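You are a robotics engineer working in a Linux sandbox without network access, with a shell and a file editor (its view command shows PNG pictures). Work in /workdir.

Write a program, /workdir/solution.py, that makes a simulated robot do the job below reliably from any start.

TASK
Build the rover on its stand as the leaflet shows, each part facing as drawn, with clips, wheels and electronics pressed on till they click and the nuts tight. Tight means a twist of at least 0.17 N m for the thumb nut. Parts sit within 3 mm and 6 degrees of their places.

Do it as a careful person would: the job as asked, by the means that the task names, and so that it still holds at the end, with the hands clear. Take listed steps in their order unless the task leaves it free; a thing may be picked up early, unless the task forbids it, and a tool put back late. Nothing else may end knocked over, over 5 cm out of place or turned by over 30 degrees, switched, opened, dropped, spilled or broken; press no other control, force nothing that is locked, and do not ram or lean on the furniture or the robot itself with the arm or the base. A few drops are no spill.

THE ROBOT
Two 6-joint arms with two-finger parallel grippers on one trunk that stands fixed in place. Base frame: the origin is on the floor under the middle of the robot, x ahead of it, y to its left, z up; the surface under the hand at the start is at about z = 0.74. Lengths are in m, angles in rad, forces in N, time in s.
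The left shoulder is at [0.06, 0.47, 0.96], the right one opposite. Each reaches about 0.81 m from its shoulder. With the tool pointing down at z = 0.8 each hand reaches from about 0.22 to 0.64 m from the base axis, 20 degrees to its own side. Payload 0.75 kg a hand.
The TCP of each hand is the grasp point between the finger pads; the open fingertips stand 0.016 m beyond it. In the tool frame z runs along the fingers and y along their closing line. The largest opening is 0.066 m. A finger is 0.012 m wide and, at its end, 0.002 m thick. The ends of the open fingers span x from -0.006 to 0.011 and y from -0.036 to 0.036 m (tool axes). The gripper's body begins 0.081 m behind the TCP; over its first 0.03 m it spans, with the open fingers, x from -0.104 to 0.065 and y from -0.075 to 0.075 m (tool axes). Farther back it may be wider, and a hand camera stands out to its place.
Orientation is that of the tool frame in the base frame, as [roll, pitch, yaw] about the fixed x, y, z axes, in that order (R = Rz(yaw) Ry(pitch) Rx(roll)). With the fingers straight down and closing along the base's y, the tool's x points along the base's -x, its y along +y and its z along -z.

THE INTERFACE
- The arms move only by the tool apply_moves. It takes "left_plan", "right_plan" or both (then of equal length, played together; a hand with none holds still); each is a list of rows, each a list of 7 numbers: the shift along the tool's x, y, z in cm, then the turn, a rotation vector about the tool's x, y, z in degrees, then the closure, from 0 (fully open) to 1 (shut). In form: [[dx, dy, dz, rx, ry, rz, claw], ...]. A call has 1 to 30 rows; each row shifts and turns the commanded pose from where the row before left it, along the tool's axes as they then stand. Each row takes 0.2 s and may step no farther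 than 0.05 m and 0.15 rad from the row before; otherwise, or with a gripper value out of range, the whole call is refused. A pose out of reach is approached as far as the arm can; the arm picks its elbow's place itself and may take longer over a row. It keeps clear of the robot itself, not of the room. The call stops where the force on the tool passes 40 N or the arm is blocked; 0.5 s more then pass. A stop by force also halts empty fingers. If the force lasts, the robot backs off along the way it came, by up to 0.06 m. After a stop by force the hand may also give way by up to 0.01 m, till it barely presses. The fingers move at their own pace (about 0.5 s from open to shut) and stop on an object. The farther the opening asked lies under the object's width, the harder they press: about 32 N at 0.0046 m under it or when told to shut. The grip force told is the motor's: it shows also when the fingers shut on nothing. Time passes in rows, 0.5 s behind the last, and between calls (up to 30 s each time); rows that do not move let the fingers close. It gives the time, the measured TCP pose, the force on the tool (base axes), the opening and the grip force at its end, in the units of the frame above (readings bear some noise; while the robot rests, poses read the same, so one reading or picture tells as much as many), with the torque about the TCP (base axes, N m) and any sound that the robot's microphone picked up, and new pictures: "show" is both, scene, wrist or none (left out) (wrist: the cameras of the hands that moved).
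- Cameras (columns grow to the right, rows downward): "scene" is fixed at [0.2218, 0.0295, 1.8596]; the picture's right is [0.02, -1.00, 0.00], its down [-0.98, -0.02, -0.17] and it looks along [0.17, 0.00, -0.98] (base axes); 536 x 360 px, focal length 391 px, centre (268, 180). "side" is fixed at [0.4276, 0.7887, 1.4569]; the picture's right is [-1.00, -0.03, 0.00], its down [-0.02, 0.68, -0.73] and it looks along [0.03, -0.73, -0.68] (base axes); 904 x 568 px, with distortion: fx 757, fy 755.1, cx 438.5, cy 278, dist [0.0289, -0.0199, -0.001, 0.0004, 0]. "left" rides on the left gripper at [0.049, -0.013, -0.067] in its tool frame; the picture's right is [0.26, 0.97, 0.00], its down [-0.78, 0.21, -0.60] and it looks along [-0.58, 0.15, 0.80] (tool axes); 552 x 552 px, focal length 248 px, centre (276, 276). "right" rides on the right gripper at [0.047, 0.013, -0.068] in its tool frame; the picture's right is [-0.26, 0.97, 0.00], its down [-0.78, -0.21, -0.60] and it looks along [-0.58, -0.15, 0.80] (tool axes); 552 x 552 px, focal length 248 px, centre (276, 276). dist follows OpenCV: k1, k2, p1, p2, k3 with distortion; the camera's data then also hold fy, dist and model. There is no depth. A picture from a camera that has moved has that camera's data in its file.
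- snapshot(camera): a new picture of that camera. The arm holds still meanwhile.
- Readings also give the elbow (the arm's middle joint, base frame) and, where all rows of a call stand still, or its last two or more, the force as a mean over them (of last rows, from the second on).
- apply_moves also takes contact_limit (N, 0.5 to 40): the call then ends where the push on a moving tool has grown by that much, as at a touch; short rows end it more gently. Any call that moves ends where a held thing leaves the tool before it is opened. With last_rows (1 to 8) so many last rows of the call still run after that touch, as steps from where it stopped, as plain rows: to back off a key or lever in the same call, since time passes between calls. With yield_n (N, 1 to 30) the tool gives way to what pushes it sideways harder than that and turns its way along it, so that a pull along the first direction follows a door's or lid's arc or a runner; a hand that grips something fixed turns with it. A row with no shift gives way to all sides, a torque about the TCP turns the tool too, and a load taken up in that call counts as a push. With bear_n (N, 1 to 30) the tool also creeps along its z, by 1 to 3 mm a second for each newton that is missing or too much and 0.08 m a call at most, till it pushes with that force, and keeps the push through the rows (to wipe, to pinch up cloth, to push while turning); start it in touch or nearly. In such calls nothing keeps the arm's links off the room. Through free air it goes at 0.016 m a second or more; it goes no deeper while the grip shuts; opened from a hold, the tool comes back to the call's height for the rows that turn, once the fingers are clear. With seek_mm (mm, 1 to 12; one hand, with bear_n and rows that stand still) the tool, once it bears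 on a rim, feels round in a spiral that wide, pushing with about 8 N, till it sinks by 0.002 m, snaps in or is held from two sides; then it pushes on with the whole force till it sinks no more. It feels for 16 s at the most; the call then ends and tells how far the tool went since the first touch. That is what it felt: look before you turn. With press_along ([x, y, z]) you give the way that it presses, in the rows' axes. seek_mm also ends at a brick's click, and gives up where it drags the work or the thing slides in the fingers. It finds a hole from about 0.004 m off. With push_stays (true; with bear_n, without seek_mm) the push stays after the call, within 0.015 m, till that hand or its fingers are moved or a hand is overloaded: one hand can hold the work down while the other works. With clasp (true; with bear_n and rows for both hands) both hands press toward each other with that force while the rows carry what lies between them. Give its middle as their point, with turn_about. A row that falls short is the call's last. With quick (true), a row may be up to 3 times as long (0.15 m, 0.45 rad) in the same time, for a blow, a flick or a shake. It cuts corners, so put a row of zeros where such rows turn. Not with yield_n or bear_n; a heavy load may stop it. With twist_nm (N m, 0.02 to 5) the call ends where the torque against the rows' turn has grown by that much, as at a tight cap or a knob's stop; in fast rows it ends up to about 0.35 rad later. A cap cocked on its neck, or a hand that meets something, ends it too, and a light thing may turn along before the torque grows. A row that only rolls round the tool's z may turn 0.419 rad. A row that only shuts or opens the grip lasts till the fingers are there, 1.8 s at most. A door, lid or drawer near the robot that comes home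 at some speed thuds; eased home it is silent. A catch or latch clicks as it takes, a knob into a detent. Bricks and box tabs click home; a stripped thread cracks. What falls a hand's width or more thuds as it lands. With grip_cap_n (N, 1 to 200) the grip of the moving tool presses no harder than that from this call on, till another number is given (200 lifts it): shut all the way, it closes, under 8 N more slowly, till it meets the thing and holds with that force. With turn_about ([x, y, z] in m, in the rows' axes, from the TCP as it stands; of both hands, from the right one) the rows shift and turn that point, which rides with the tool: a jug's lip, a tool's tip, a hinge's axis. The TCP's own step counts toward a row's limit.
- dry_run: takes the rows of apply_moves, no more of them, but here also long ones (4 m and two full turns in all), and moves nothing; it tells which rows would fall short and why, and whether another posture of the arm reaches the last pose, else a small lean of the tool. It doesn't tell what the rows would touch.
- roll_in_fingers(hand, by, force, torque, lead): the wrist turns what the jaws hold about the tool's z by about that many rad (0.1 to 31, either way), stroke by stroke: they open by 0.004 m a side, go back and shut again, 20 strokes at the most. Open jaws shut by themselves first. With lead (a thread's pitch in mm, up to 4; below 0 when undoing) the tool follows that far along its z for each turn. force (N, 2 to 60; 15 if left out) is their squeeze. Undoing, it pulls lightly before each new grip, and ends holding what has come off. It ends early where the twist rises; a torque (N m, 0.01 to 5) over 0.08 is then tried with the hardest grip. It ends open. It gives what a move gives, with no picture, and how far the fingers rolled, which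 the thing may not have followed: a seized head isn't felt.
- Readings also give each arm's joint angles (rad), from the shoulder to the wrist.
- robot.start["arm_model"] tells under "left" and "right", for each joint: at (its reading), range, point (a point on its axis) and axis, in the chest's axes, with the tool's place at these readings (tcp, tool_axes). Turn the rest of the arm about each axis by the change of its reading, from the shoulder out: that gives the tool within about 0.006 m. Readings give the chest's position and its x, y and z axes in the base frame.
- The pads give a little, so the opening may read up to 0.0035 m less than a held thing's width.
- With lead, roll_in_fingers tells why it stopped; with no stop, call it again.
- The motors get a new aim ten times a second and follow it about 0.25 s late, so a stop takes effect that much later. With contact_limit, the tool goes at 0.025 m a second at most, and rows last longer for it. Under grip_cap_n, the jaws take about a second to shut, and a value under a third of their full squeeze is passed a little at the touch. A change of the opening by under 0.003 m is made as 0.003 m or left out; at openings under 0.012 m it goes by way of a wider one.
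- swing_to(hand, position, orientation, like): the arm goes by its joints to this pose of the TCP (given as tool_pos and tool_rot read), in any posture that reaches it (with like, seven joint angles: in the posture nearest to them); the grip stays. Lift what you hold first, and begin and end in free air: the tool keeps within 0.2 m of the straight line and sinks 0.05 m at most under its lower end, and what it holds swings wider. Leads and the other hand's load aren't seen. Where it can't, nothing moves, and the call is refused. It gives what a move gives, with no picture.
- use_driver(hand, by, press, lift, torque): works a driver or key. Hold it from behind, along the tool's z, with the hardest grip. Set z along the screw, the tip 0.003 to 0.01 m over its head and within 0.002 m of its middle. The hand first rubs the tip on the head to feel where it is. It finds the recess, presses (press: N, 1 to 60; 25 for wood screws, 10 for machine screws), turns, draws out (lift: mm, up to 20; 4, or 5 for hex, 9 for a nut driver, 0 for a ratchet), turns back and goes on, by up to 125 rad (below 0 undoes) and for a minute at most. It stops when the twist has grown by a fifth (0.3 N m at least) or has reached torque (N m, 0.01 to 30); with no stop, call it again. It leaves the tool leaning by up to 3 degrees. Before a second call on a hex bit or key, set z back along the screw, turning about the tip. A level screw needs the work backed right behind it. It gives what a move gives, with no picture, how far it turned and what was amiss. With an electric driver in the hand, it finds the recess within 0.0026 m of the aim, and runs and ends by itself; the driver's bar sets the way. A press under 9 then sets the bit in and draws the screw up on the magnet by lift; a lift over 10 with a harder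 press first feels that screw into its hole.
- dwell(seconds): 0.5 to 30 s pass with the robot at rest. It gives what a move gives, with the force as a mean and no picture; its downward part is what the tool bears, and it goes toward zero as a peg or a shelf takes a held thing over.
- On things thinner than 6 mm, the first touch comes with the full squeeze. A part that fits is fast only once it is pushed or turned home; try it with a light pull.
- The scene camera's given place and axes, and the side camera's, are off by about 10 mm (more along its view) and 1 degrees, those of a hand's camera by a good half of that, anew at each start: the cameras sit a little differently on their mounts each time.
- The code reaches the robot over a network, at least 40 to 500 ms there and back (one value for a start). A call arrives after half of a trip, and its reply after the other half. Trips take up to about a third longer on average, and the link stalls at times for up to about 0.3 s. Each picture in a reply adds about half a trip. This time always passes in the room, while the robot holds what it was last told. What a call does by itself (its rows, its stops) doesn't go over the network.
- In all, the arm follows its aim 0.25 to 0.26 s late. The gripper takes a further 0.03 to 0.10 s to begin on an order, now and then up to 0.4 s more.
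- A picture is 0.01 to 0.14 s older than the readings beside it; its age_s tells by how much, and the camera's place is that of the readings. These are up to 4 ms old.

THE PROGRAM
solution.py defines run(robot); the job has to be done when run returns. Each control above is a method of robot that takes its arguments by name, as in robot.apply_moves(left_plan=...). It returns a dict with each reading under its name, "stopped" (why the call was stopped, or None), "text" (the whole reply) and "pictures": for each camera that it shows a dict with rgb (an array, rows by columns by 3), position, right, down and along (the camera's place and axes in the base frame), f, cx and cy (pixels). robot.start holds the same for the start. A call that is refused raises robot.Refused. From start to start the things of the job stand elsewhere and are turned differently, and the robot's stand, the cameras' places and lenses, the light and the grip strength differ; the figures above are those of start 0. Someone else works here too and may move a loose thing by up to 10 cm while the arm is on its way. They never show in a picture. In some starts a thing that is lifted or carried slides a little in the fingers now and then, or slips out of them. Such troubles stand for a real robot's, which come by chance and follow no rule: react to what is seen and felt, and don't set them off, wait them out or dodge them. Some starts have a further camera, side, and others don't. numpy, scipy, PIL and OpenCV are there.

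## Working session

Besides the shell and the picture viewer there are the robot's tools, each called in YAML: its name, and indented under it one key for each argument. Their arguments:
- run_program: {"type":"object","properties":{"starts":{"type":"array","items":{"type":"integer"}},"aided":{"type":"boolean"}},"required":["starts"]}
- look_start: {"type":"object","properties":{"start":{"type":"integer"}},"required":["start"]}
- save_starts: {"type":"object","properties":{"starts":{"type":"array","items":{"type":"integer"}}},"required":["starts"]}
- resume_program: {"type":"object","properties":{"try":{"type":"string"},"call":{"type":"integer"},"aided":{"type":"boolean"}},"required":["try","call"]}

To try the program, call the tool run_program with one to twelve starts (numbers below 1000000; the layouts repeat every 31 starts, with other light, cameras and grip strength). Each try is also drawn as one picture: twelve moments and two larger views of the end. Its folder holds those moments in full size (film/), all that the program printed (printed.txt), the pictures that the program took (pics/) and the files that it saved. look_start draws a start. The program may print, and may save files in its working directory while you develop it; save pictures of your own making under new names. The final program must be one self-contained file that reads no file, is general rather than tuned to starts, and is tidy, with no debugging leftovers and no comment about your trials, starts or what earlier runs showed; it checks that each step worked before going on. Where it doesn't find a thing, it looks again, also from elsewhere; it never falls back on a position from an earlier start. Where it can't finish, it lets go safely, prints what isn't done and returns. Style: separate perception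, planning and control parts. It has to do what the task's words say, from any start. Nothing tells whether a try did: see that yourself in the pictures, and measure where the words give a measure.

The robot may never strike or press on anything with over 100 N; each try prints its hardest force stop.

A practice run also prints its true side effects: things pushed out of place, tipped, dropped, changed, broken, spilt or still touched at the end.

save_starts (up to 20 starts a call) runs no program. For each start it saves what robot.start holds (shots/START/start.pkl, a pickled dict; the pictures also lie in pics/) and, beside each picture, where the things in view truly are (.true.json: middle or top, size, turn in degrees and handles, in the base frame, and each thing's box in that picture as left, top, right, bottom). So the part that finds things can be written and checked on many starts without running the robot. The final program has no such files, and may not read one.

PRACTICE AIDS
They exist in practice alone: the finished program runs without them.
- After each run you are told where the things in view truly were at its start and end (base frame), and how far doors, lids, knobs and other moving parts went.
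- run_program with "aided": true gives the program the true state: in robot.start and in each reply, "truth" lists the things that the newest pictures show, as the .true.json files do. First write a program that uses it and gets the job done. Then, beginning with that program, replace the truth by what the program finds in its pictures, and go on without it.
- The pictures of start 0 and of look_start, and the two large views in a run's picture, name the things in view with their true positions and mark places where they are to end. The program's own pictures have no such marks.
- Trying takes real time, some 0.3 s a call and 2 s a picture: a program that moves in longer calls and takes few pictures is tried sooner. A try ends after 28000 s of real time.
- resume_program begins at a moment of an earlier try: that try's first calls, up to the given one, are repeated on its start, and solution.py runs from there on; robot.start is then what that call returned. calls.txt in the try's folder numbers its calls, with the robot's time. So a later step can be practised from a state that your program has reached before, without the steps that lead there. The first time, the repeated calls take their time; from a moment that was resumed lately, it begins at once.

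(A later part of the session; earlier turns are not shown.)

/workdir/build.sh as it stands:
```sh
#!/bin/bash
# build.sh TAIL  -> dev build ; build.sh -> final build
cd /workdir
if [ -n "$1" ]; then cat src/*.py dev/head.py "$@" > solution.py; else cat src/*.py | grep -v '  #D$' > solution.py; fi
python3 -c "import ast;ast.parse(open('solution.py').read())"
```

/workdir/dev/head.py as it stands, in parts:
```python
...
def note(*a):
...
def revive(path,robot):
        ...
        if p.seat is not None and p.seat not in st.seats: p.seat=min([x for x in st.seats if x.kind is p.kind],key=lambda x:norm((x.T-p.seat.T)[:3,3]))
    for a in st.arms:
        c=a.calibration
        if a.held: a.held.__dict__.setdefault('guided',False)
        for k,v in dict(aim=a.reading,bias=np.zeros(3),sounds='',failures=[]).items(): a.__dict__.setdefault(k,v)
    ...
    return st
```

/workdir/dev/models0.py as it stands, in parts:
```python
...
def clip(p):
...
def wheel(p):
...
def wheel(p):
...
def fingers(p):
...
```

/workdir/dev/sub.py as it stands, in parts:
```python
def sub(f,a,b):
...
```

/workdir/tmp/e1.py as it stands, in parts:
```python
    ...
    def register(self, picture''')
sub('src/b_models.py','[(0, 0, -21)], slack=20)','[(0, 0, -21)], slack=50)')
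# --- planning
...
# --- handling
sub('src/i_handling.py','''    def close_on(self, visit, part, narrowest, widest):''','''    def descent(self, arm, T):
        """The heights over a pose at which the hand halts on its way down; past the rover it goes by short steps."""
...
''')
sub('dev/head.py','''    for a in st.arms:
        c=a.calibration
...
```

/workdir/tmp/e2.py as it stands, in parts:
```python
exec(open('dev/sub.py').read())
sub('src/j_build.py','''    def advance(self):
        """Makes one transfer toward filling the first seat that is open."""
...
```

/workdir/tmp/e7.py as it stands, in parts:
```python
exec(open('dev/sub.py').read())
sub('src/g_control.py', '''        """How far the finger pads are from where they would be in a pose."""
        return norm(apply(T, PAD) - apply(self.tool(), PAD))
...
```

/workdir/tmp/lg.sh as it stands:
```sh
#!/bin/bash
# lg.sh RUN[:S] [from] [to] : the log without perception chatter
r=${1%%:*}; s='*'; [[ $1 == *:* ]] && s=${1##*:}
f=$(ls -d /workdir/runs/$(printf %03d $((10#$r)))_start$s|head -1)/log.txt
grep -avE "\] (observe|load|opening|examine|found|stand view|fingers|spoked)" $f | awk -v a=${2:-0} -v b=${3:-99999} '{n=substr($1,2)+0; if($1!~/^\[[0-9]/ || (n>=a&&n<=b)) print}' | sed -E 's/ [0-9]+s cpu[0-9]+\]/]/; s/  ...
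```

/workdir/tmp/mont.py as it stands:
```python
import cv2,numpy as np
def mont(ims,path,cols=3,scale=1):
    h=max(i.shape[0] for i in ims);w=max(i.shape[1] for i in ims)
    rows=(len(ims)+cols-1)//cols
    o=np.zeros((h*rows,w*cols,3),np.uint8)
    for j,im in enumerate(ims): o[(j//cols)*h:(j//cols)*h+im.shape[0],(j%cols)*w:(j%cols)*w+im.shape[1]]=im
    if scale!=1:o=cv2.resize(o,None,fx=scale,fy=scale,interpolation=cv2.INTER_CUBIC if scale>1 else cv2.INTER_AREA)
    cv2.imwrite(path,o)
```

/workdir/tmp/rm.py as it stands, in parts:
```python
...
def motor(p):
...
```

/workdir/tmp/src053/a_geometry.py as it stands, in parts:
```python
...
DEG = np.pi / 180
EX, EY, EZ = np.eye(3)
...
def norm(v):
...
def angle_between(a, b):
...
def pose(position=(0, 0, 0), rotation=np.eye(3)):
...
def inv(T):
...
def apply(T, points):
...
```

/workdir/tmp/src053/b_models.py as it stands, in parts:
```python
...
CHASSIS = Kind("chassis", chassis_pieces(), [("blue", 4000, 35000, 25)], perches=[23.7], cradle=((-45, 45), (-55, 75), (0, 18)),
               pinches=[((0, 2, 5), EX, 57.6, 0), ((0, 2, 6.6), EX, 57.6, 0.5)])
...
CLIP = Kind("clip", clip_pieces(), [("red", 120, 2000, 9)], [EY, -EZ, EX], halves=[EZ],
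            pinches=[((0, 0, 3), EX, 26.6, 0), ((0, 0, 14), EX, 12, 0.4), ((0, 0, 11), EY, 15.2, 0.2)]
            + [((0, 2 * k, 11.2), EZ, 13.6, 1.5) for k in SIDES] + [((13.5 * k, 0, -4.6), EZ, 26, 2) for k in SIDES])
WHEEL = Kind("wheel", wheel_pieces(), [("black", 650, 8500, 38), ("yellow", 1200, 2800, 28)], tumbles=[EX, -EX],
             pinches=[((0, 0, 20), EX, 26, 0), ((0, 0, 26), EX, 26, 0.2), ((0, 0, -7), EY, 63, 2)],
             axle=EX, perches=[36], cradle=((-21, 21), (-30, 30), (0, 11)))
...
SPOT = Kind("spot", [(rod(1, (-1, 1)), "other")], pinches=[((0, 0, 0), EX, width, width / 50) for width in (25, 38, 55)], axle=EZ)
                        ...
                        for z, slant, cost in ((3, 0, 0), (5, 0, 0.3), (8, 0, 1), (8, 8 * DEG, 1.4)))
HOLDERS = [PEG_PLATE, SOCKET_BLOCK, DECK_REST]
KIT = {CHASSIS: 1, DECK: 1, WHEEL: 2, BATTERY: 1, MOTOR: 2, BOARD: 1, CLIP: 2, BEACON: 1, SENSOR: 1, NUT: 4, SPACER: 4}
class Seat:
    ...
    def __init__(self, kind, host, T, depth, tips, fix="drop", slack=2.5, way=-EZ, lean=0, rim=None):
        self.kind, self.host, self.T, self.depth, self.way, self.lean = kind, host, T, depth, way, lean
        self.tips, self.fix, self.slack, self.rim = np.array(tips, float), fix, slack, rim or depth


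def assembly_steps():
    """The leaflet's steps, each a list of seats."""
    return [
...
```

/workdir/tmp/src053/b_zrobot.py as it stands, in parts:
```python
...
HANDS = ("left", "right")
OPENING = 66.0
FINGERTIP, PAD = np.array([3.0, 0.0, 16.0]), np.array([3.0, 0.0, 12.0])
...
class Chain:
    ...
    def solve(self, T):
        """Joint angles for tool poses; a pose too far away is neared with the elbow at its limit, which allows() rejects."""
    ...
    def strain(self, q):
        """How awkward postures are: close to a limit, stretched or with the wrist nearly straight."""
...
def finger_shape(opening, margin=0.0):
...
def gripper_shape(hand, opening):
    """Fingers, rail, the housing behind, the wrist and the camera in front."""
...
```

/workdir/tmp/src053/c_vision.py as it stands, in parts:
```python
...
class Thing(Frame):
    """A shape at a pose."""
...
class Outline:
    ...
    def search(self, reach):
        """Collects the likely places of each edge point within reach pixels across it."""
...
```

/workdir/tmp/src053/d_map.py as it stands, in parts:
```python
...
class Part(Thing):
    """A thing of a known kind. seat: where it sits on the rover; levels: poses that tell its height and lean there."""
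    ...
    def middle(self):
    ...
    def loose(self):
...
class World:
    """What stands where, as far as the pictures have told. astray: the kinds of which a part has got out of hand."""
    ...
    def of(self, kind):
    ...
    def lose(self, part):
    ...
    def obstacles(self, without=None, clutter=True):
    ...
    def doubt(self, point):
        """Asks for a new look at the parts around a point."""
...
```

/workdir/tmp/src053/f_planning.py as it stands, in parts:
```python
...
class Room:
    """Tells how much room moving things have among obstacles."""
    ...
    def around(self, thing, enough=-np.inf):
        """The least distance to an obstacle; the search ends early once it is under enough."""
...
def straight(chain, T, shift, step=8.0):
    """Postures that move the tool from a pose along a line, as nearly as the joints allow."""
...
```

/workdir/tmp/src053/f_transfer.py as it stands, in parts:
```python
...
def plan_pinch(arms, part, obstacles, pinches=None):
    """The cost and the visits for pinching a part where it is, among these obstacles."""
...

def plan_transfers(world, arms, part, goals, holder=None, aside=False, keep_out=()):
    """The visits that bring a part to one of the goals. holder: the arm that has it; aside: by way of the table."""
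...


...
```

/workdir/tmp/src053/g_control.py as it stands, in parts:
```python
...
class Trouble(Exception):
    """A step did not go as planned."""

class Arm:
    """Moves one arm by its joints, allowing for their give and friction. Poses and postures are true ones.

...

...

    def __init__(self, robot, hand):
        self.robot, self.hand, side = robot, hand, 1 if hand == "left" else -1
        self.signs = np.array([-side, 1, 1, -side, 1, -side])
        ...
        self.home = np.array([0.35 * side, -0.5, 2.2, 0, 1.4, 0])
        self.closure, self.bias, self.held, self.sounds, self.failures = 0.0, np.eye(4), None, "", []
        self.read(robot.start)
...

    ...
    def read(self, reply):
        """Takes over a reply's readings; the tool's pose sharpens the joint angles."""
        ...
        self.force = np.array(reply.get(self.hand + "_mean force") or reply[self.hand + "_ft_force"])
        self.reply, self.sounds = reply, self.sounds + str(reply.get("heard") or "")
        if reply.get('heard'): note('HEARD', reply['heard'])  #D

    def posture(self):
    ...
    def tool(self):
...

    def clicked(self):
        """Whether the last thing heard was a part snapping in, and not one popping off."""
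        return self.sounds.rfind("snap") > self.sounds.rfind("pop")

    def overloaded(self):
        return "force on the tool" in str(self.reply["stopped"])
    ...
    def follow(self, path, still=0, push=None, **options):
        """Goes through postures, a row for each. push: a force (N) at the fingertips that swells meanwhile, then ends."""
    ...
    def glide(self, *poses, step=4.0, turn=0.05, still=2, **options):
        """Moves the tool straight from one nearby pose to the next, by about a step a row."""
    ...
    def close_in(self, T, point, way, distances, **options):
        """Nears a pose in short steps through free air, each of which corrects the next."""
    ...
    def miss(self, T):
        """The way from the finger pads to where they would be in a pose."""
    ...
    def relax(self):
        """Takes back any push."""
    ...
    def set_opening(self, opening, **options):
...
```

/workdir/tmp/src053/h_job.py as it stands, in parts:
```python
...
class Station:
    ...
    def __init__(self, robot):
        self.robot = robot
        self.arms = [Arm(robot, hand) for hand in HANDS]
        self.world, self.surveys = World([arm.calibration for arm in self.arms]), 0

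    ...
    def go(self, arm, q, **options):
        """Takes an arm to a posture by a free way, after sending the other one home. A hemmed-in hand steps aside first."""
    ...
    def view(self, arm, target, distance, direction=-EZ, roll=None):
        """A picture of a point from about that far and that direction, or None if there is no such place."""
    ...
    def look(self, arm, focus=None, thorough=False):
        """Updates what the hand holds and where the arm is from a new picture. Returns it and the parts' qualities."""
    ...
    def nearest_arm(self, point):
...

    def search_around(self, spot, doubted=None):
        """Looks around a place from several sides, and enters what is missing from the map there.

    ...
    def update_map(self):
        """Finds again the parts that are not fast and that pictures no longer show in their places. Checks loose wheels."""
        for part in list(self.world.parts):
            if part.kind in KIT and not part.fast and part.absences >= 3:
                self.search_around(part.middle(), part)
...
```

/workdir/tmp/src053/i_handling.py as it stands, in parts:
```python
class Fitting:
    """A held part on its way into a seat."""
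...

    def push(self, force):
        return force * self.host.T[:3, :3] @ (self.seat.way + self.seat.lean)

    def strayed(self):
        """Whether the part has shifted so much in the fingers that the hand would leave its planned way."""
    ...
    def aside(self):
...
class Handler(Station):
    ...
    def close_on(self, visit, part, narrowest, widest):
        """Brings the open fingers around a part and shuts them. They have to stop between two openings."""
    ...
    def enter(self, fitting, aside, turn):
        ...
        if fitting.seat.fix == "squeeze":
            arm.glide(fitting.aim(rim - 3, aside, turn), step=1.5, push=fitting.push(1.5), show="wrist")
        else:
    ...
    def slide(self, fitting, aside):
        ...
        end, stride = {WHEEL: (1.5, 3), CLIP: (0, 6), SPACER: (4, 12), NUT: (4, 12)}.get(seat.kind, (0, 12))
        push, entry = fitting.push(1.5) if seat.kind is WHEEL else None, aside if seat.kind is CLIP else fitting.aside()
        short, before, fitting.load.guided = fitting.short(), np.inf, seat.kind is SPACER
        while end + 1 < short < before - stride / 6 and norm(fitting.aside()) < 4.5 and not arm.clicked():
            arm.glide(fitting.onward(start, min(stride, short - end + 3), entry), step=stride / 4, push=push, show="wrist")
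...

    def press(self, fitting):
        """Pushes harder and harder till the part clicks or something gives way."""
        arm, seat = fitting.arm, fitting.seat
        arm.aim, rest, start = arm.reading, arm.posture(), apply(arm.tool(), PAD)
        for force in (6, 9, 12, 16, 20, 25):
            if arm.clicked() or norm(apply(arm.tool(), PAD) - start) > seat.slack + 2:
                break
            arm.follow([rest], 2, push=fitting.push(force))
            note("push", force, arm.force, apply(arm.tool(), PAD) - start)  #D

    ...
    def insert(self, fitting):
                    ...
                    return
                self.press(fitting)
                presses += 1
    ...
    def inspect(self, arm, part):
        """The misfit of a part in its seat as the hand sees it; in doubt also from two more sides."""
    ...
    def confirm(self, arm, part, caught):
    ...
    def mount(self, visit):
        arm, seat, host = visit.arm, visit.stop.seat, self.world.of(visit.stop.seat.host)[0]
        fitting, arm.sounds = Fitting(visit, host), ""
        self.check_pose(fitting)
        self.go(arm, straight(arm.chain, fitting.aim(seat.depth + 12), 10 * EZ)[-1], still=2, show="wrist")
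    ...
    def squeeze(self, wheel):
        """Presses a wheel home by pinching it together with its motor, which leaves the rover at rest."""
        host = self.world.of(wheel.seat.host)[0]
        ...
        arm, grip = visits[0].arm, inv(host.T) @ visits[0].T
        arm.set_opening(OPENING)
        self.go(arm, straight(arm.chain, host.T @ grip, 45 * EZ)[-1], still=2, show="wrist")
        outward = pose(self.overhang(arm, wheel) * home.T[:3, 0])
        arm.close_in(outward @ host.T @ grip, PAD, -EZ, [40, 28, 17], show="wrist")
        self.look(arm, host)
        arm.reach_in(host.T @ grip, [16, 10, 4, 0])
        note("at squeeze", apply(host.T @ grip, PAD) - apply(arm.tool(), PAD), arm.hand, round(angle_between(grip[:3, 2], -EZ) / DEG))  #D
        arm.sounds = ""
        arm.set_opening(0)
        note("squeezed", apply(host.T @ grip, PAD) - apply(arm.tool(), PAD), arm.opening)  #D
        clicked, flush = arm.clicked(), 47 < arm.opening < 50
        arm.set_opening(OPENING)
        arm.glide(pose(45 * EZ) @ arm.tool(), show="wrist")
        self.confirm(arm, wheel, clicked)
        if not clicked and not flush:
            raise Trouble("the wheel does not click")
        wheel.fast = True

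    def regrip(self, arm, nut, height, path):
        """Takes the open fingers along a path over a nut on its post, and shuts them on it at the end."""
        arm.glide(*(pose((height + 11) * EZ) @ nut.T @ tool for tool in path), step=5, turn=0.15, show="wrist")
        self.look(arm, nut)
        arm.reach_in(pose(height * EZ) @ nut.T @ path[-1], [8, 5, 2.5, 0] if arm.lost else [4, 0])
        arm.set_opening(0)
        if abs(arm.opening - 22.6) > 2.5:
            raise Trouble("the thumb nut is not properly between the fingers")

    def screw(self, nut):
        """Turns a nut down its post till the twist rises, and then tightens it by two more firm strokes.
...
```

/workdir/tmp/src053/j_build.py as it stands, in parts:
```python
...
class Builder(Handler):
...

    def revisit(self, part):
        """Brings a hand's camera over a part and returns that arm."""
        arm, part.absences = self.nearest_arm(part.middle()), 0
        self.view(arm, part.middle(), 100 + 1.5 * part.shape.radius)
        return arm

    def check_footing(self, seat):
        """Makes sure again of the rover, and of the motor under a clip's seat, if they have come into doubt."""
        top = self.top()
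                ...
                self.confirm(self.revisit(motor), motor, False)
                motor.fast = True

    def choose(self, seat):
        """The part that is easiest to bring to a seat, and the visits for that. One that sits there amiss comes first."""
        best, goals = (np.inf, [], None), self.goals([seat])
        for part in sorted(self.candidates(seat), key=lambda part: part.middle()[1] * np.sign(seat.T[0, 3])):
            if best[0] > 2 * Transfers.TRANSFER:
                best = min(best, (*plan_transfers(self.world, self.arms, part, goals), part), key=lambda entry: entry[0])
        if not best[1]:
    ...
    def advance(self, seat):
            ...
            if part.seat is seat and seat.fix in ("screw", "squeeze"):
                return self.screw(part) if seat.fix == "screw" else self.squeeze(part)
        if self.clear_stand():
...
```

```bash
cd /workdir; grep -n "clicked()\|\.sounds" src/*.py dev/*.py | cut -c1-140; python3 - <<'E'
exec(open('dev/sub.py').read())
g='src/g_control.py'
sub(g,'''class Arm:
    """Moves''','''class Ear:
    """Counts the parts that are heard to snap in, less those that are heard to pop out."""

    def __init__(self):
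        self.reset()

    def reset(self):
        self.clicks, self.popped = 0, False

    def hear(self, reply):
        sounds = str(reply.get("heard") or "")
        self.clicks += sounds.count("snap") - sounds.count("pop")
        self.popped |= "pop" in sounds
        if sounds: note('HEARD', sounds)  #D

    def clicked(self):
        return self.clicks > 0


class Arm:
    """Moves''')
sub(g,'''    def __init__(self, robot, hand):
        self.robot, self.hand, side = robot, hand, 1 if hand == "left" else -1''','''    def __init__(self, robot, hand, ear):
        self.robot, self.hand, self.ear, side = robot, hand, ear, 1 if hand == "left" else -1''')
sub(g,'''self.closure, self.bias, self.held, self.sounds, self.failures = 0.0, np.eye(4), None, "", []''','''self.closure, self.bias, self.held, self.failures = 0.0, np.eye(4), None, []''')
sub(g,'''        self.reply, self.sounds = reply, self.sounds + str(reply.get("heard") or "")
        if reply.get('heard'): note('HEARD', reply['heard'])  #D
''','''        self.reply = reply
        self.ear.hear(reply)
''')
sub(g,'''    def clicked(self):
        """Whether the last thing heard was a part snapping in, and not one popping off."""
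        return self.sounds.rfind("snap") > self.sounds.rfind("pop")

''','')
h='src/h_job.py'
sub(h,'''        self.robot = robot
        self.arms = [Arm(robot, hand) for hand in HANDS]''','''        self.robot, self.ear = robot, Ear()
        self.arms = [Arm(robot, hand, self.ear) for hand in HANDS]''')
sub(h,'''    def search_around(self, spot, doubted=None):''','''    def revisit(self, part):
        """Brings a hand's camera over a part and returns that arm."""
        arm, part.absences = self.nearest_arm(part.middle()), 0
        self.view(arm, part.middle(), 100 + 1.5 * part.shape.radius)
        return arm

    def search_around(self, spot, doubted=None):''')
sub(h,'''        """Finds again the parts that are not fast and that pictures no longer show in their places. Checks loose wheels."""''','''        """Finds again the loose parts that pictures no longer show in their places. Checks loose wheels."""''')
sub(h,'if part.kind in KIT and not part.fast and part.absences >= 3:','if part.loose() and part.absences >= 3:')
j='src/j_build.py'
sub(j,'''    def revisit(self, part):
        """Brings a hand's camera over a part and returns that arm."""
        arm, part.absences = self.nearest_arm(part.middle()), 0
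        self.view(arm, part.middle(), 100 + 1.5 * part.shape.radius)
        return arm

''','')
sub(j,'''        """Makes sure again of the rover, and of the motor under a clip's seat, if they have come into doubt."""''','''        """Makes sure again of the rover, of what is in a seat and of the motor under a clip's, if they have come into doubt."""''')
sub(j,'''                motor.fast = True

''','''                motor.fast = True
        for part in self.world.of(seat.kind):
            if part.seat is seat and part.absences >= 3:
                arm = self.revisit(part)
                if seat.fix != "screw" or self.inspect(arm, part)[0] < 0.33:
                    self.confirm(arm, part, part.turned > 0)

''')
sub(j,'return self.screw(part) if seat.fix == "screw" else self.squeeze(part)','return self.screw(part) if seat.fix == "screw" else self.fasten(part)')
i='src/i_handling.py'
s=open(i).read().replace('arm.clicked()','self.ear.clicked()');open(i,'w').write(s)
sub(i,'''    def push(self, force):
        return force * self.host.T[:3, :3] @ (self.seat.way + self.seat.lean)

''','')
sub(i,'push=fitting.push(1.5), show','push=fitting.seat.push(fitting.host, 1.5), show')
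sub(i,'''        push, entry = fitting.push(1.5) if seat.kind is WHEEL else None, aside if seat.kind is CLIP else fitting.aside()
''','''        push = seat.push(fitting.host, 1.5) if seat.kind is WHEEL else None
        entry = aside if seat.kind is CLIP else fitting.aside()
''')
sub(i,'''    def press(self, fitting):
        """Pushes harder and harder till the part clicks or something gives way."""
        arm, seat = fitting.arm, fitting.seat
        arm.aim, rest, start = arm.reading, arm.posture(), apply(arm.tool(), PAD)
        for force in (6, 9, 12, 16, 20, 25):
            if self.ear.clicked() or norm(apply(arm.tool(), PAD) - start) > seat.slack + 2:
                break
            arm.follow([rest], 2, push=fitting.push(force))
''','''    def press(self, arm, seat):
        """Pushes a pinched part harder and harder into its seat till it clicks or something gives way."""
        arm.aim, rest, start, clicks = arm.reading, arm.posture(), apply(arm.tool(), PAD), min(self.ear.clicks, 0)
        for force in (6, 9, 12, 16, 20, 25):
            if self.ear.clicks > clicks or norm(apply(arm.tool(), PAD) - start) > seat.slack + 2:
                break
            arm.follow([rest], 2, push=seat.push(self.world.of(seat.host)[0], force))
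''')
sub(i,'self.press(fitting)','self.press(arm, seat)')
sub(i,'''        fitting, arm.sounds = Fitting(visit, host), ""
''','''        fitting = Fitting(visit, host)
        self.ear.reset()
''')
sub(i,'''        """Presses a wheel home by pinching it together with its motor, which leaves the rover at rest."""''','''        """Presses a wheel home by pinching it together with its motor, which leaves the rover at rest. Returns the arm."""''')
sub(i,'''        arm.sounds = ""
        arm.set_opening(0)''','''        arm.set_opening(0)''')
sub(i,'''        clicked, flush = self.ear.clicked(), 47 < arm.opening < 50
        arm.set_opening(OPENING)
        arm.glide(pose(45 * EZ) @ arm.tool(), show="wrist")
        self.confirm(arm, wheel, clicked)
        if not clicked and not flush:
            raise Trouble("the wheel does not click")
        wheel.fast = True
''','''        arm.set_opening(OPENING)
        arm.glide(pose(45 * EZ) @ arm.tool(), show="wrist")
        return arm

    def press_again(self, clip):
        """Presses a clip home where it sits."""
        visits = plan_pinch(self.arms, clip, self.world.obstacles(clip))[1]
        if not visits:
            raise Trouble("no hand can press the clip again")
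        arm, grasp = visits[0].arm, visits[0].grasp
        self.close_on(visits[0], clip, grasp.width - 5.5, grasp.width + 2.5)
        self.press(arm, clip.seat)
        arm.relax()
        arm.set_opening(grasp.opening)
        arm.glide(pose(35 * EZ) @ arm.tool())

    def fasten(self, wheel):
        """Sees to it that a wheel clicks on. What pops out meanwhile may be its motor's clip."""
        if self.ear.popped and not self.ear.clicked():
            self.press_again(min(self.world.of(CLIP), key=lambda clip: norm(clip.middle() - wheel.middle())))
        arm = self.revisit(wheel) if self.ear.clicked() else self.squeeze(wheel)
        if self.ear.popped and not self.ear.clicked():
            raise Trouble("the wheel or its motor's clip has popped out")
        self.confirm(arm, wheel, self.ear.clicked())
        if not self.ear.clicked():
            raise Trouble("the wheel does not click")
        wheel.fast = True
''')
sub('src/b_models.py','''        self.tips, self.fix, self.slack, self.rim = np.array(tips, float), fix, slack, rim or depth
''','''        self.tips, self.fix, self.slack, self.rim = np.array(tips, float), fix, slack, rim or depth

    def push(self, host, force):
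        return force * host.T[:3, :3] @ (self.way + self.lean)
''')
sub('dev/head.py','''    for a in st.arms:
        c=a.calibration
''','''    st.__dict__.setdefault('ear',Ear())
    for a in st.arms:
        c=a.calibration;a.ear=st.ear
''')
E
grep -n "sounds\|fitting.push\|Arm(" src/*.py dev/*.py | cut -c1-140; grep -n "class Transfers" -A125 src/f_transfer.py
```

```text
src/g_control.py:28:        self.closure, self.bias, self.held, self.sounds, self.failures = 0.0, np.eye(4), None, "", []
src/g_control.py:49:        self.reply, self.sounds = reply, self.sounds + str(reply.get("heard") or "")
src/g_control.py:60:        return self.sounds.rfind("snap") > self.sounds.rfind("pop")
src/i_handling.py:209:        while end + 1 < short < before - stride / 6 and norm(fitting.aside()) < 4.5 and not arm.clicked():
src/i_handling.py:220:            if arm.clicked() or norm(apply(arm.tool(), PAD) - start) > seat.slack + 2:
src/i_handling.py:240:            if seat.fix in ("click", "squeeze") and arm.clicked():
src/i_handling.py:297:        fitting, arm.sounds = Fitting(visit, host), ""
src/i_handling.py:305:            if arm.gripping() and not arm.clicked():
src/i_handling.py:313:            self.confirm(arm, part, arm.clicked())
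src/i_handling.py:314:            part.fast = seat.fix == "drop" or arm.clicked()
src/i_handling.py:347:        arm.sounds = ""
src/i_handling.py:350:        clicked, flush = arm.clicked(), 47 < arm.opening < 50
dev/spot.py:9:                arm.sounds='';arm.read(r);p=WristPicture(unpack(r)['pictures'][arm.hand],arm.calibration,arm.reading,arm.openi
dev/x7.py:3:    arm,host=visit.arm,st.world.of(CHASSIS)[0];fitting=Fitting(visit,host);arm.sounds=''
src/g_control.py:21:        sounds = str(reply.get("heard") or "")
src/g_control.py:22:        self.clicks += sounds.count("snap") - sounds.count("pop")
src/g_control.py:23:        self.popped |= "pop" in sounds
src/g_control.py:24:        if sounds: note('HEARD', sounds)  #D
src/h_job.py:14:        self.arms = [Arm(robot, hand, self.ear) for hand in HANDS]
dev/head.py:87:        for k,v in dict(aim=a.reading,bias=np.zeros(3),sounds='',failures=[]).items(): a.__dict__.setdefault(k,v)
dev/spot.py:9:                arm.sounds='';arm.read(r);p=WristPicture(unpack(r)['pictures'][arm.hand],arm.calibration,arm.reading,arm.openi
dev/tapelib.py:8:            arms={h:Arm(R,h) for h in HANDS}
dev/x6.py:4:        arms=[Arm(robot,h) for h in HANDS]
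dev/x7.py:3:    arm,host=visit.arm,st.world.of(CHASSIS)[0];fitting=Fitting(visit,host);arm.sounds=''
108:class Transfers:
109-    """Searches for the cheapest chain of transfers, testing for collisions only what seems worth it.
110-
111-    Stops come in the order: start, parking stops, goals. A hold is an arm with a grasp.
112-    """
113-
114-    TRANSFER, BLOCKER, UNTESTED = 3.0, 7.0, 0.3
115-
116-    def __init__(self, kind, holds, start, parking, goals, room, keep_out):
117-        self.kind, self.holds, self.room, self.keep_out = kind, holds, room, keep_out
118-        self.stops, self.goals = [start] + parking + goals, len(goals)
119-        self.becomes = np.array([self.stops.index(stop.becomes) for stop in self.stops])
120-        self.grips = np.array([grasp.T for _, grasp in holds])
121-        self.cost = [self.estimate(stop) + self.UNTESTED for stop in self.stops]
122-        self.edges, self.tested, self.fits = np.array([cost.min(0) for cost in self.cost]), {}, {}
123-        self.prices = np.array([grasp.cost for _, grasp in holds]) + self.TRANSFER
124-
125-    def estimate(self, stop):
126-        """The cost of each symmetry and hold at a stop, as far as reach and the table decide it."""
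127-        poses, extra = stop.poses(self.kind)
128-        tools = poses[:, None] @ self.grips
129-        cost = np.full(tools.shape[:2], np.inf, np.float32)
130-        for arm in {arm for arm, _ in self.holds}:
131-            usable = [a is arm and (grasp.cost < CARRY_ONLY or not stop.seat) for a, grasp in self.holds]
132-            chosen = (tools[..., 2, 2] < -0.4) & (np.abs(tools[..., 2, 1]) < 0.35) & usable
133-            T = tools[chosen]
134-            raised = T.copy()
135-            raised[:, :3, 3] += stop.out + 8 * EZ
136-            q, above = arm.chain.solve(T), arm.chain.solve(raised)
137-            lows = [(T[:, 2, :3] @ solid.corners.T).min(1) + T[:, 2, 3] - TABLE_Z for solid in gripper_shape(arm.hand, 21).solids]
138-            clear = (np.min(lows[:4], axis=0) > 0.7) & (np.min(lows[4:], axis=0) > 6)
139-            sight = unit(PAD - arm.calibration.mount()[:3, 3])
140-            own = (arm.chain.strain(q) + arm.chain.strain(above) / 2 + 1.5 * (1 + T[:, 2, 2]) + 10 * T[:, 2, 1] ** 2
141-                   + (0.2 if stop.seat is None else 0.6) * (1 - (T[:, 2, :3] @ sight) ** 2))
142-            for failed in arm.failures:
143-                own = own + 2 * np.exp(-(((T - failed) * [1.7, 1.7, 1.7, 0.025]) ** 2).sum((1, 2)))
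144-            cost[chosen] = np.where(clear & (np.abs(q - above).max(1) < 0.8), own, np.inf)
145-        return cost + extra[:, None]
146-
147-    def toll(self, things, least, room, wary=False):
148-        """The cost of tight room around things, and the loose parts that touch them. At worst they may graze the stand.
149-
150-        wary: they pass the rover from the side, where a touch would tip it.
151-        """
152-        cost, blockers = 0.0, set()
153-        for thing in things:
154-            for obstacle, distance in room.within(thing, 8):
155-                if distance >= least:
156-                    weight = 7 if wary and obstacle.part is not None and obstacle.part.seat else 1.5
157-                    cost = max(cost, weight * ((8 - distance) / 8) ** 2)
158-                elif obstacle.part is not None and obstacle.part.loose():
159-                    blockers.add(obstacle.part)
160-                elif obstacle.part is not None and obstacle.part.kind is STAND and distance > least - 4.5:
161-                    cost = max(cost, 6 + least - distance)
162-                else:
163-                    return np.inf, set()
164-        return cost + self.BLOCKER * len(blockers), blockers
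165-
166-    def test(self, number, symmetry, hold):
167-        stop, (arm, grasp) = self.stops[number], self.holds[hold]
168-        if number not in self.fits:
169-            parked = [Thing(self.kind.body, stop.T)] if 0 < number < len(self.stops) - self.goals else []
170-            self.fits[number] = self.toll(parked, 5, self.room)
171-            self.cost[number] += self.fits[number][0] + self.toll(parked, 8, self.keep_out)[0]
172-            self.edges[number] = self.cost[number].min(0)
173-            return
174-        T, shape = stop.poses(self.kind)[0][symmetry] @ grasp.T, gripper_shape(arm.hand, grasp.opening)
175-        height = height_over_table(Thing(shape, T))
176-        cost, blockers = np.inf, set()
177-        if height > 0.7:
178-            wary = stop.seat is None and stop.T[2, 3] < TABLE_Z + STAND_HEIGHT + PLATE
179-            way = [Thing(shape, pose(rise * EZ) @ T) for rise in (range(0, 55, 9) if wary else (0, 18, 45))]
180-            cost, blockers = self.toll(way, 1.0, self.room, wary)
181-        self.cost[number][symmetry, hold] += cost + 0.3 * max(0.0, 3 - height) - self.UNTESTED
182-        self.edges[number, hold] = self.cost[number][:, hold].min()
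183-        self.tested[number, symmetry, hold] = Visit(stop, arm, grasp, T, blockers | self.fits[number][1])
184-
185-    def cheapest(self, in_hand, fewest):
186-        """The cost and the stop and hold of each visit of the best chain by the costs known so far."""
187-        reached, rounds, best = np.r_[0, np.full(len(self.stops) - 1, np.inf)], [], (np.inf, [])
188-        for count in range(1, 5):
189-            taking = reached[:, None] + self.edges[self.becomes]
190-            if in_hand and count == 1:
191-                taking[0] = np.r_[0, np.full(len(self.holds) - 1, np.inf)]
192-            origin = taking.argmin(0)
193-            putting = taking.min(0) + self.prices + self.edges
194-            rounds.append((origin, putting.argmin(1)))
195-            reached = putting.min(1)
196-            stop = len(self.stops) - self.goals + reached[-self.goals:].argmin()
197-            if count >= fewest and reached[stop] < best[0]:
198-                best = (reached[stop], [])
199-                for origins, holds in rounds[::-1]:
200-                    hold = holds[stop]
201-                    best[1][:0] = [(self.becomes[origins[hold]], hold), (stop, hold)]
202-                    stop = origins[hold]
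203-            reached[0] = reached[-self.goals:] = np.inf
204-            if reached.min() + self.TRANSFER > best[0]:
205-                break
206-        return best
207-
208-    def search(self, in_hand=False, fewest=1):
209-        """The cost and the visits of the best chain. in_hand: the first hold has the part already."""
210-        for _ in range(12000):
211-            cost, chain = self.cheapest(in_hand, fewest)
212-            keys = [(stop, self.cost[stop][:, hold].argmin(), hold) for stop, hold in chain[in_hand:]]
213-            open_keys = [key for key in keys if key not in self.tested]
214-            if not open_keys:
215-                return cost, [self.tested[key] for key in keys]
216-            for key in open_keys:
217-                self.test(*key)
218-        return np.inf, []
219-
220-
221-def plan_pinch(arms, part, obstacles, pinches=None):
222-    """The cost and the visits for pinching a part where it is, among these obstacles."""
223-    holds = [(arm, grasp) for arm in arms for grasp in grasps_of(part.kind, pinches)]
224-    stop, room = stop_of(part), Room(obstacles)
225-    return Transfers(part.kind, holds, stop, [], [stop], room, room).search()
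226-
227-
228-def plan_fetch(world, arms, part):
229-    """The visits for catching a part across its middle at any heading, with the fingers clear of it till they shut."""
230-    spot = Part(SPOT, pose([*part.middle()[:2], max(part.middle()[2], TABLE_Z + 8)]))
231-    return plan_pinch(arms, spot, world.obstacles(part) + [Thing(part.body, part.T)])[1]
232-
233-
```

```bash
cd /workdir; export OMP_NUM_THREADS=1 OPENBLAS_NUM_THREADS=1; cat > tmp/q3.py <<'E'
exec(open('dev/lib.py').read())
import re
for d in sorted(glob.glob('runs/05[23]_*')):
    L=open(d+'/log.txt',errors='ignore').read()
    out=[]
    for k in (7,8):
        n=re.search(r'\[(\d+) [^\]]*\] checkpoint %d\n'%k,L).group(1)
        st=revive(f'{d}/state{n}.pkl',None)
        wheel=[w for w in st.world.of(WHEEL) if w.seat is st.seats[k-1]][0]
        clip=min(st.world.of(CLIP), key=lambda clip: norm(clip.middle() - wheel.middle()))
        c,v=plan_pinch(st.arms,clip,st.world.obstacles(clip))
        out.append('none' if not v else f'{c:.1f} {v[0].arm.hand[0]} w{v[0].grasp.width:.0f} tilt {angle_between(v[0].T[:3,2],-EZ)/DEG:.0f} {len(v[0].blockers)}')
    print(d[5:],out)
E
time python3 tmp/q3.py 2>&1 | tail -30; ls runs/053_start567/state*.pkl | tr '\n' ' '
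```

```text
052_start527 ['4.9 l w15 tilt 5 0', '5.7 l w15 tilt 25 0']
052_start528 ['6.0 r w15 tilt 25 0', '5.1 r w15 tilt 5 0']
052_start539 ['4.7 l w15 tilt 0 0', '5.5 l w15 tilt 20 0']
052_start540 ['4.8 r w15 tilt 5 0', '4.6 r w15 tilt 0 0']
052_start541 ['4.9 r w15 tilt 5 0', '4.6 r w15 tilt 0 0']
052_start543 ['4.7 l w15 tilt 0 0', '4.8 l w15 tilt 0 0']
052_start544 ['5.8 r w15 tilt 25 0', '5.0 r w15 tilt 5 0']
052_start548 ['4.7 l w15 tilt 0 0', '5.0 l w15 tilt 10 0']
052_start550 ['5.2 r w15 tilt 10 0', '4.8 r w15 tilt 0 0']
052_start552 ['4.6 l w15 tilt 0 0', '4.7 l w15 tilt 0 0']
052_start553 ['5.1 r w15 tilt 5 0', '4.7 r w15 tilt 0 0']
052_start554 ['4.8 l w15 tilt 0 0', '4.9 l w15 tilt 0 0']
053_start560 ['none', '6.4 r w15 tilt 20 0']
053_start561 ['5.5 l w15 tilt 10 0', '5.5 r w15 tilt 10 0']
053_start562 ['5.1 r w15 tilt 10 0', '4.8 r w15 tilt 0 0']
053_start563 ['5.3 l w15 tilt 10 0', '5.9 r w15 tilt 10 0']
053_start564 ['4.7 l w15 tilt 0 0', '5.0 l w15 tilt 10 0']
053_start565 ['5.6 l w15 tilt 15 0', '5.6 r w15 tilt 10 0']
053_start566 ['4.8 l w15 tilt 0 0', '4.7 r w15 tilt 0 0']
053_start567 ['none', 'none']
053_start568 ['5.0 r w15 tilt 10 0', '4.6 r w15 tilt 0 0']
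053_start569 ['5.1 r w15 tilt 10 0', '4.9 r w15 tilt 0 0']
053_start573 ['4.6 l w15 tilt 0 0', '4.9 l w15 tilt 5 0']
053_start576 ['4.8 l w15 tilt 0 0', '5.1 l w15 tilt 10 0']
runs/053_start567/state102.pkl runs/053_start567/state1069.pkl runs/053_start567/state1237.pkl runs/053_start567/state126.pkl runs/053_start567/state1394.pkl runs/053_start567/state152.pkl runs/053_start567/state1550.pkl runs/053_start567/state167.pkl runs/053_start567/state1706.pkl runs/053_start567/state1870.pkl runs/053_start567/state190.pkl runs/053_start567/state205.pkl runs/053_start567/state231.pkl runs/053_start567/state251.pkl runs/053_start567/state263.pkl runs/053_start567/state283.pkl runs/053_start567/state298.pkl runs/053_start567/state319.pkl runs/053_start567/state342.pkl runs/053_start567/state366.pkl runs/053_start567/state390.pkl runs/053_start567/state405.pkl runs/053_start567/state42.pkl runs/053_start567/state436.pkl runs/053_start567/state455.pkl runs/053_start567/state656.pkl runs/053_start567/state66.pkl runs/053_start567/state697.pkl runs/053_start567/state85.pkl 
real	0m14.929s
user	0m14.267s
sys	0m0.400s
```

```bash
cd /workdir; export OMP_NUM_THREADS=1 OPENBLAS_NUM_THREADS=1; grep -n "def finger_shape" -A16 src/b_zrobot.py; grep -n "def gripper_shape" -A14 src/b_zrobot.py; python3 - <<'E'
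exec(open('dev/sub.py').read())
i='src/i_handling.py'
sub(i,'''        """Presses a clip home where it sits."""
        visits = plan_pinch(self.arms, clip, self.world.obstacles(clip))[1]
        if not visits:
            raise Trouble("no hand can press the clip again")
        arm, grasp = visits[0].arm, visits[0].grasp
        self.close_on(visits[0], clip, grasp.width - 5.5, grasp.width + 2.5)
        self.press(arm, clip.seat)
        arm.relax()
        arm.set_opening(grasp.opening)
        arm.glide(pose(35 * EZ) @ arm.tool())
''','''        """Presses a clip home where it sits, with the tips of the shut fingers."""
        host = self.world.of(CHASSIS)[0]
        arm, T = plan_poke(self.world, self.arms, apply(host.T @ clip.seat.T, CLIP_TOP))
        if arm is None:
            raise Trouble("no hand can press the clip again")
        touch = inv(host.T) @ T
        arm.set_opening(20)
        self.go(arm, straight(arm.chain, T, 40 * EZ)[-1], still=2, show="wrist")
        self.look(arm, host, True)
        arm.close_in(host.T @ touch, PAD, -EZ, [30, 18], show="wrist")
        self.look(arm, host)
        arm.set_opening(0)
        arm.close_in(host.T @ touch, PAD, -EZ, [13, 9, 6])
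        arm.glide(host.T @ touch, step=1.5)
        note("poke", arm.miss(host.T @ touch), arm.hand, round(angle_between(touch[:3, 2], -EZ) / DEG))  #D
        self.press(arm, clip.seat)
        arm.relax()
        arm.glide(pose(35 * EZ) @ arm.tool())
        arm.set_opening(35)
''')
sub(i,'''        """Pushes a pinched part harder''','''        """Pushes a part harder''')
sub('src/f_transfer.py','''def plan_transfers(''','''def plan_poke(world, arms, point):
    """An arm, or None, and the tool's pose in which its shut fingers touch a point from above."""
    visits = plan_pinch(arms, Part(SPOT, pose(point + 11 * EZ)), world.obstacles(), (((0, 0, 0), (1, 0, 0), 4, 0),))[1]
    if not visits:
        return None, None
    corners = apply(visits[0].T, finger_shape(0).corners)
    lowest = corners[corners[:, 2] < corners[:, 2].min() + 1.5]
    return visits[0].arm, pose(point - [*lowest[:, :2].mean(0), lowest[:, 2].min()]) @ visits[0].T


def plan_transfers(''')
sub('src/b_models.py','''HOLDERS = [PEG''','''CLIP_TOP = (0, 0, 18)
HOLDERS = [PEG''')
E
cat > tmp/q3.py <<'E'
exec(open('dev/lib.py').read())
import re
for d in sorted(glob.glob('runs/05[23]_*')):
    L=open(d+'/log.txt',errors='ignore').read()
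    out=[]
    for k in (7,8):
        n=re.search(r'\[(\d+) [^\]]*\] checkpoint %d\n'%k,L).group(1)
        st=revive(f'{d}/state{n}.pkl',None)
        wheel=[w for w in st.world.of(WHEEL) if w.seat is st.seats[k-1]][0]
        clip=min(st.world.of(CLIP), key=lambda clip: norm(clip.middle() - wheel.middle()))
        arm,T=plan_poke(st.world,st.arms,apply(st.world.of(CHASSIS)[0].T@clip.seat.T,CLIP_TOP))
        out.append('none' if not arm else f'{arm.hand[0]} tilt {angle_between(T[:3,2],-EZ)/DEG:.0f} room {Room(st.world.obstacles(clip)).around(Thing(gripper_shape(arm.hand,0),pose(-2*EZ)@T)):.1f} strain {arm.chain.strain(arm.chain.solve(T)[None])[0]:.1f}')
    print(d[5:],out)
E
time python3 tmp/q3.py 2>&1 | tail -30
```

```text
90:def finger_shape(opening, margin=0.0):
91-    return Shape(finger_pieces(opening, margin), 1.5)
92-
93-
94-def finger_root_shape(opening):
95-    return Shape(finger_root_pieces(opening), 50)
96-
97-
98-@functools.lru_cache(maxsize=None)
99-def gripper_shape(hand, opening):
100-    """Fingers, rail, the housing behind, the wrist and the camera in front."""
101-    camera = -15 if hand == "left" else 15
102-    body = [np.vstack([box((-24, 24), (-78, 78), (-102, -70)), box((-34,), (-78, 78), (-102, -87))]),
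103-            np.vstack([box((-109,), (-26, 26), (-120, -86)), box((-30,), (-26, 26), (-145, -87))]),
104-            box((-38, 30), (-30, 30), (-225, -100)),
105-            np.vstack([box((43, 70), (camera - 15, camera + 15), (-95, -64)),
106-                       box((22,), (camera - 7, camera + 7), (-90, -76))])]
99:def gripper_shape(hand, opening):
100-    """Fingers, rail, the housing behind, the wrist and the camera in front."""
101-    camera = -15 if hand == "left" else 15
102-    body = [np.vstack([box((-24, 24), (-78, 78), (-102, -70)), box((-34,), (-78, 78), (-102, -87))]),
103-            np.vstack([box((-109,), (-26, 26), (-120, -86)), box((-30,), (-26, 26), (-145, -87))]),
104-            box((-38, 30), (-30, 30), (-225, -100)),
105-            np.vstack([box((43, 70), (camera - 15, camera + 15), (-95, -64)),
106-                       box((22,), (camera - 7, camera + 7), (-90, -76))])]
107-    return Shape(finger_pieces(opening) + finger_root_pieces(opening) + [(corners, "black") for corners in body], 5)
108-
109-
110-@functools.lru_cache(maxsize=None)
111-def limb_shape():
112-    """Upper arm or forearm, from the joint at its root, in short lengths."""
113-    return Shape([(rod(42, (z, z + 40), sides=8), "black") for z in range(-20, 280, 40)], 50)
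052_start527 ['l tilt 5 room 9.1 strain 0.0', 'l tilt 20 room 7.9 strain 0.0']
052_start528 ['r tilt 20 room 7.2 strain 0.0', 'r tilt 10 room 10.5 strain 0.0']
052_start539 ['l tilt 5 room 11.1 strain 0.0', 'l tilt 20 room 9.3 strain 0.0']
052_start540 ['r tilt 10 room 6.5 strain 0.0', 'r tilt 5 room 10.8 strain 0.0']
052_start541 ['r tilt 10 room 6.9 strain 0.0', 'r tilt 5 room 11.1 strain 0.0']
052_start543 ['l tilt 5 room 10.2 strain 0.0', 'l tilt 5 room 11.0 strain 0.0']
052_start544 ['r tilt 20 room 7.6 strain 0.0', 'r tilt 5 room 10.3 strain 0.0']
052_start548 ['l tilt 5 room 11.0 strain 0.0', 'l tilt 10 room 9.3 strain 0.0']
052_start550 ['r tilt 10 room 6.8 strain 0.0', 'r tilt 5 room 10.8 strain 0.0']
052_start552 ['l tilt 5 room 11.1 strain 0.0', 'l tilt 5 room 11.0 strain 0.0']
052_start553 ['r tilt 10 room 9.1 strain 0.0', 'r tilt 5 room 11.2 strain 0.0']
052_start554 ['l tilt 5 room 9.8 strain 0.0', 'l tilt 5 room 10.8 strain 0.0']
053_start560 ['r tilt 30 room 11.7 strain 0.0', 'r tilt 15 room 9.6 strain 0.0']
053_start561 ['l tilt 10 room 10.4 strain 0.0', 'r tilt 15 room 10.6 strain 0.0']
053_start562 ['r tilt 10 room 7.8 strain 0.0', 'r tilt 5 room 10.2 strain 0.0']
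053_start563 ['l tilt 10 room 10.6 strain 0.0', 'r tilt 15 room 10.8 strain 0.0']
053_start564 ['l tilt 5 room 10.9 strain 0.0', 'l tilt 10 room 9.2 strain 0.0']
053_start565 ['l tilt 15 room 10.4 strain 0.0', 'r tilt 15 room 10.7 strain 0.0']
053_start566 ['l tilt 5 room 8.3 strain 0.0', 'r tilt 5 room 8.0 strain 0.0']
053_start567 ['l tilt 20 room 8.4 strain 0.0', 'r tilt 20 room 8.5 strain 0.0']
053_start568 ['r tilt 10 room 7.5 strain 0.0', 'r tilt 5 room 10.2 strain 0.0']
053_start569 ['r tilt 10 room 7.5 strain 0.0', 'r tilt 5 room 9.8 strain 0.0']
053_start573 ['l tilt 5 room 10.5 strain 0.0', 'l tilt 10 room 8.2 strain 0.0']
053_start576 ['l tilt 5 room 11.1 strain 0.0', 'l tilt 10 room 7.9 strain 0.0']
real	0m1.431s
user	0m1.354s
sys	0m0.049s
```

```bash
cd /workdir; cat dev/t_meas.py | head -30; ./res.py "053_start560:360:8:w=[p for p in st.world.of(WHEEL) if p.seat][0];w.fast=False;st.ear.popped=True #after note('fake');st.ear.reset();st.press_again(st.world.of(CLIP)[1]);note('clicks',st.ear.clicks);c=st.world.of(CLIP)[1];st.confirm(st.revisit(c),c,True);st.retire()"
```

```text
def measure(st,kinds=None):
    ch=st.world.of(CHASSIS)[0];pics=[]
    for arm in st.arms:
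        side=np.sign(arm.chain.shoulder[1])
        for d,t in (((0,0,-1),(0,50*side,0)),((0.5,-0.6*side,-0.7),(0,40*side,0)),((0.9,0,-0.6),(0,50*side,0))):
            p=st.view(arm,ch.middle()+t,150,unit(d))
            if p: st.world.observe(p,ch,True);note_look(st,arm,p,ch);pics.append(p)
    for part in st.world.parts:
        if part.seat is None or (kinds and part.kind not in kinds): continue
        host=st.world.of(part.seat.host)[0];nom=part.kind.nearest(host.T@part.seat.T,part.T)
        res=[]
        for yaw in (-6,0,6):
            t=Part(part.kind,spin(yaw*DEG*EZ,part.middle())@nom)
            f=Fit([(p,t) for p in pics],[Tie(t,3,5*DEG)],[o for o in st.world.parts if o is not part]).run(8,400)
            res.append((f.quality(t)[0],t.T))
        q,T=max(res,key=lambda e:e[0])
        note('MEASURE',part.kind.name,part.seat.T[:3,3],round(q,2),gap(inv(host.T)@nom,inv(host.T)@part.kind.nearest(T,nom))*[1,1,1,57,57,57])
053_start560 360 941.1
```

resume_program:
  try: "053_start560"
  call: 360

```text
start 560: the program ran to its end; ended at 1120 s after 75 calls; force stops 0; side effects: none; picture: runs/054_start560/film.png
truly, at the start (base frame, m): rover chassis middle [0.554, 0.132, 0.784], turned -95.0 degrees; upper deck middle [0.569, -0.22, 0.767], turned -70.0 degrees; rover battery middle [0.39, 0.126, 0.75], turned 81.0 degrees; rover motor middle [0.389, 0.022, 0.751], turned 50.0 degrees; rover motor middle [0.395, -0.213, 0.751], turned 156.0 degrees; tall spacer middle [0.315, 0.201, 0.761], turned 96.0 degrees; tall spacer middle [0.544, 0.219, 0.761], turned 2.0 degrees; tall spacer middle [0.42, -0.045, 0.761], turned 111.0 degrees; tall spacer middle [0.348, 0.249, 0.761], turned 154.0 degrees; rover wheel middle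 [0.413, 0.257, 0.776], turned 166.0 degrees; motor clip middle [0.514, 0.029, 0.748], turned 176.0 degrees; rover wheel middle [0.408, -0.377, 0.776], turned -28.0 degrees; motor clip middle [0.415, -0.131, 0.748], turned 67.0 degrees; thumb nut middle [0.405, -0.45, 0.746], turned 128.0 degrees; thumb nut middle [0.558, -0.125, 0.746], turned -133.0 degrees; thumb nut middle [0.709, -0.429, 0.746], turned -125.0 degrees
truly, at the end (base frame, m): rover chassis middle [0.524, -0.049, 0.804], turned -90.0 degrees; upper deck middle [0.405, -0.256, 0.756], turned 80.0 degrees; rover battery middle [0.486, -0.05, 0.794], turned 90.0 degrees; rover motor middle [0.551, -0.002, 0.795], turned 90.0 degrees; rover motor middle [0.549, -0.097, 0.795], turned 89.0 degrees; tall spacer middle [0.315, 0.201, 0.761], turned 96.0 degrees; tall spacer middle [0.544, 0.219, 0.761], turned 2.0 degrees; tall spacer middle [0.42, -0.045, 0.761], turned 111.0 degrees; tall spacer middle [0.348, 0.249, 0.761], turned 154.0 degrees; rover wheel middle [0.574, 0.018, 0.794], turned 177.0 degrees; motor clip middle [0.547, -0.011, 0.802], turned 90.0 degrees; rover wheel middle [0.573, -0.118, 0.795], turned 3.0 degrees; motor clip middle [0.546, -0.088, 0.802], turned 90.0 degrees; thumb nut middle [0.405, -0.45, 0.746], turned 128.0 degrees; thumb nut middle [0.487, -0.184, 0.746], turned -139.0 degrees; thumb nut middle [0.709, -0.429, 0.746], turned -125.0 degrees
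```

```bash
cd /workdir; tmp/lg.sh 054:560 | cut -c1-150
```

```text
[371] poke [-2.57 -0.83 -0.91] right 30
[372] push 6 [1.08 1.03 5.23] [-1. 0.71 0.28]
[373] push 9 [-4.36 -5.3 4.02] [-0.08 0.09 0.98]
[374] HEARD snap
[374] push 12 [-0.26 0.08 3.89] [-0.63 -0.84 -0.69]
[380] misfit wheel 1 0.72 [-0.93 0.79 -0.51 -1.5 -0. 0.56]
[380] checkpoint 7
[380] plan wheel 3.7 | r w26 [ 413. -376. 776.] tilt 0 | r w26 [ 579. -116. 794.] tilt 20 
[381] descent 40
[383] pinpoint wheel 0.85 0.6
[387] reached [ 0.05 0.32 -0.48]
[388] settle 0.78 [-0.34 0.16 -0.55 0.16 -0.27 -0.05] pinch at [ 3.6 0.26 11.25]
[394] before [ 1.54 12.23 0.92] [ 0.24 -0.15 -0.15]
[395] probe [ 0. -0. -0.] 0.0 [ 1. 6.28 -0.94] [6.28] [-5.73 -4.54 0.82]
[396] advance [ 1.31 2.95 -1.25] [2.95] [-0.56 -0.77 1.85]
[397] advance [ 0.56 1.93 -1.03] [1.93] [-6.59 -5.98 1.25]
[397] seated [ 0.56 1.93 -1.03]
[400] checkpoint 7
[402] overhang 0.77 -0.3
[409] reached [-0.45 -0.55 -0.13]
[409] at squeeze [-0.45 -0.55 -0.13] right 20
[410] HEARD snap
[410] squeezed [-0.7 -2.67 -0.35] 52.1
[412] misfit wheel 1 0.87 [-1.11 -0.74 -0.14 0.98 0. -0.14]
[412] checkpoint 8
[412] fake
[422] poke [-0.94 -0.42 -3.18] right 15
[423] push 6 [-2.03 -0.94 1.69] [-1.87 1.7 -2.82]
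[424] push 9 [7.11 5.3 4.35] [-1.79 1.96 -3.04]
[425] push 12 [3.83 3.27 3.46] [-1.97 2.03 -2.89]
[426] push 16 [0.5 0.55 3.62] [-1.84 2.02 -3.07]
[427] push 20 [-7.66 -5.97 0.64] [-1.93 0.52 -2.66]
[428] push 25 [-9.45 -7.73 2.78] [-2.47 1.63 -2.64]
[431] clicks 0
[433] misfit clip 1 0.61 [-0.28 0.31 0.51 -0.5 0.62 0.08]
```

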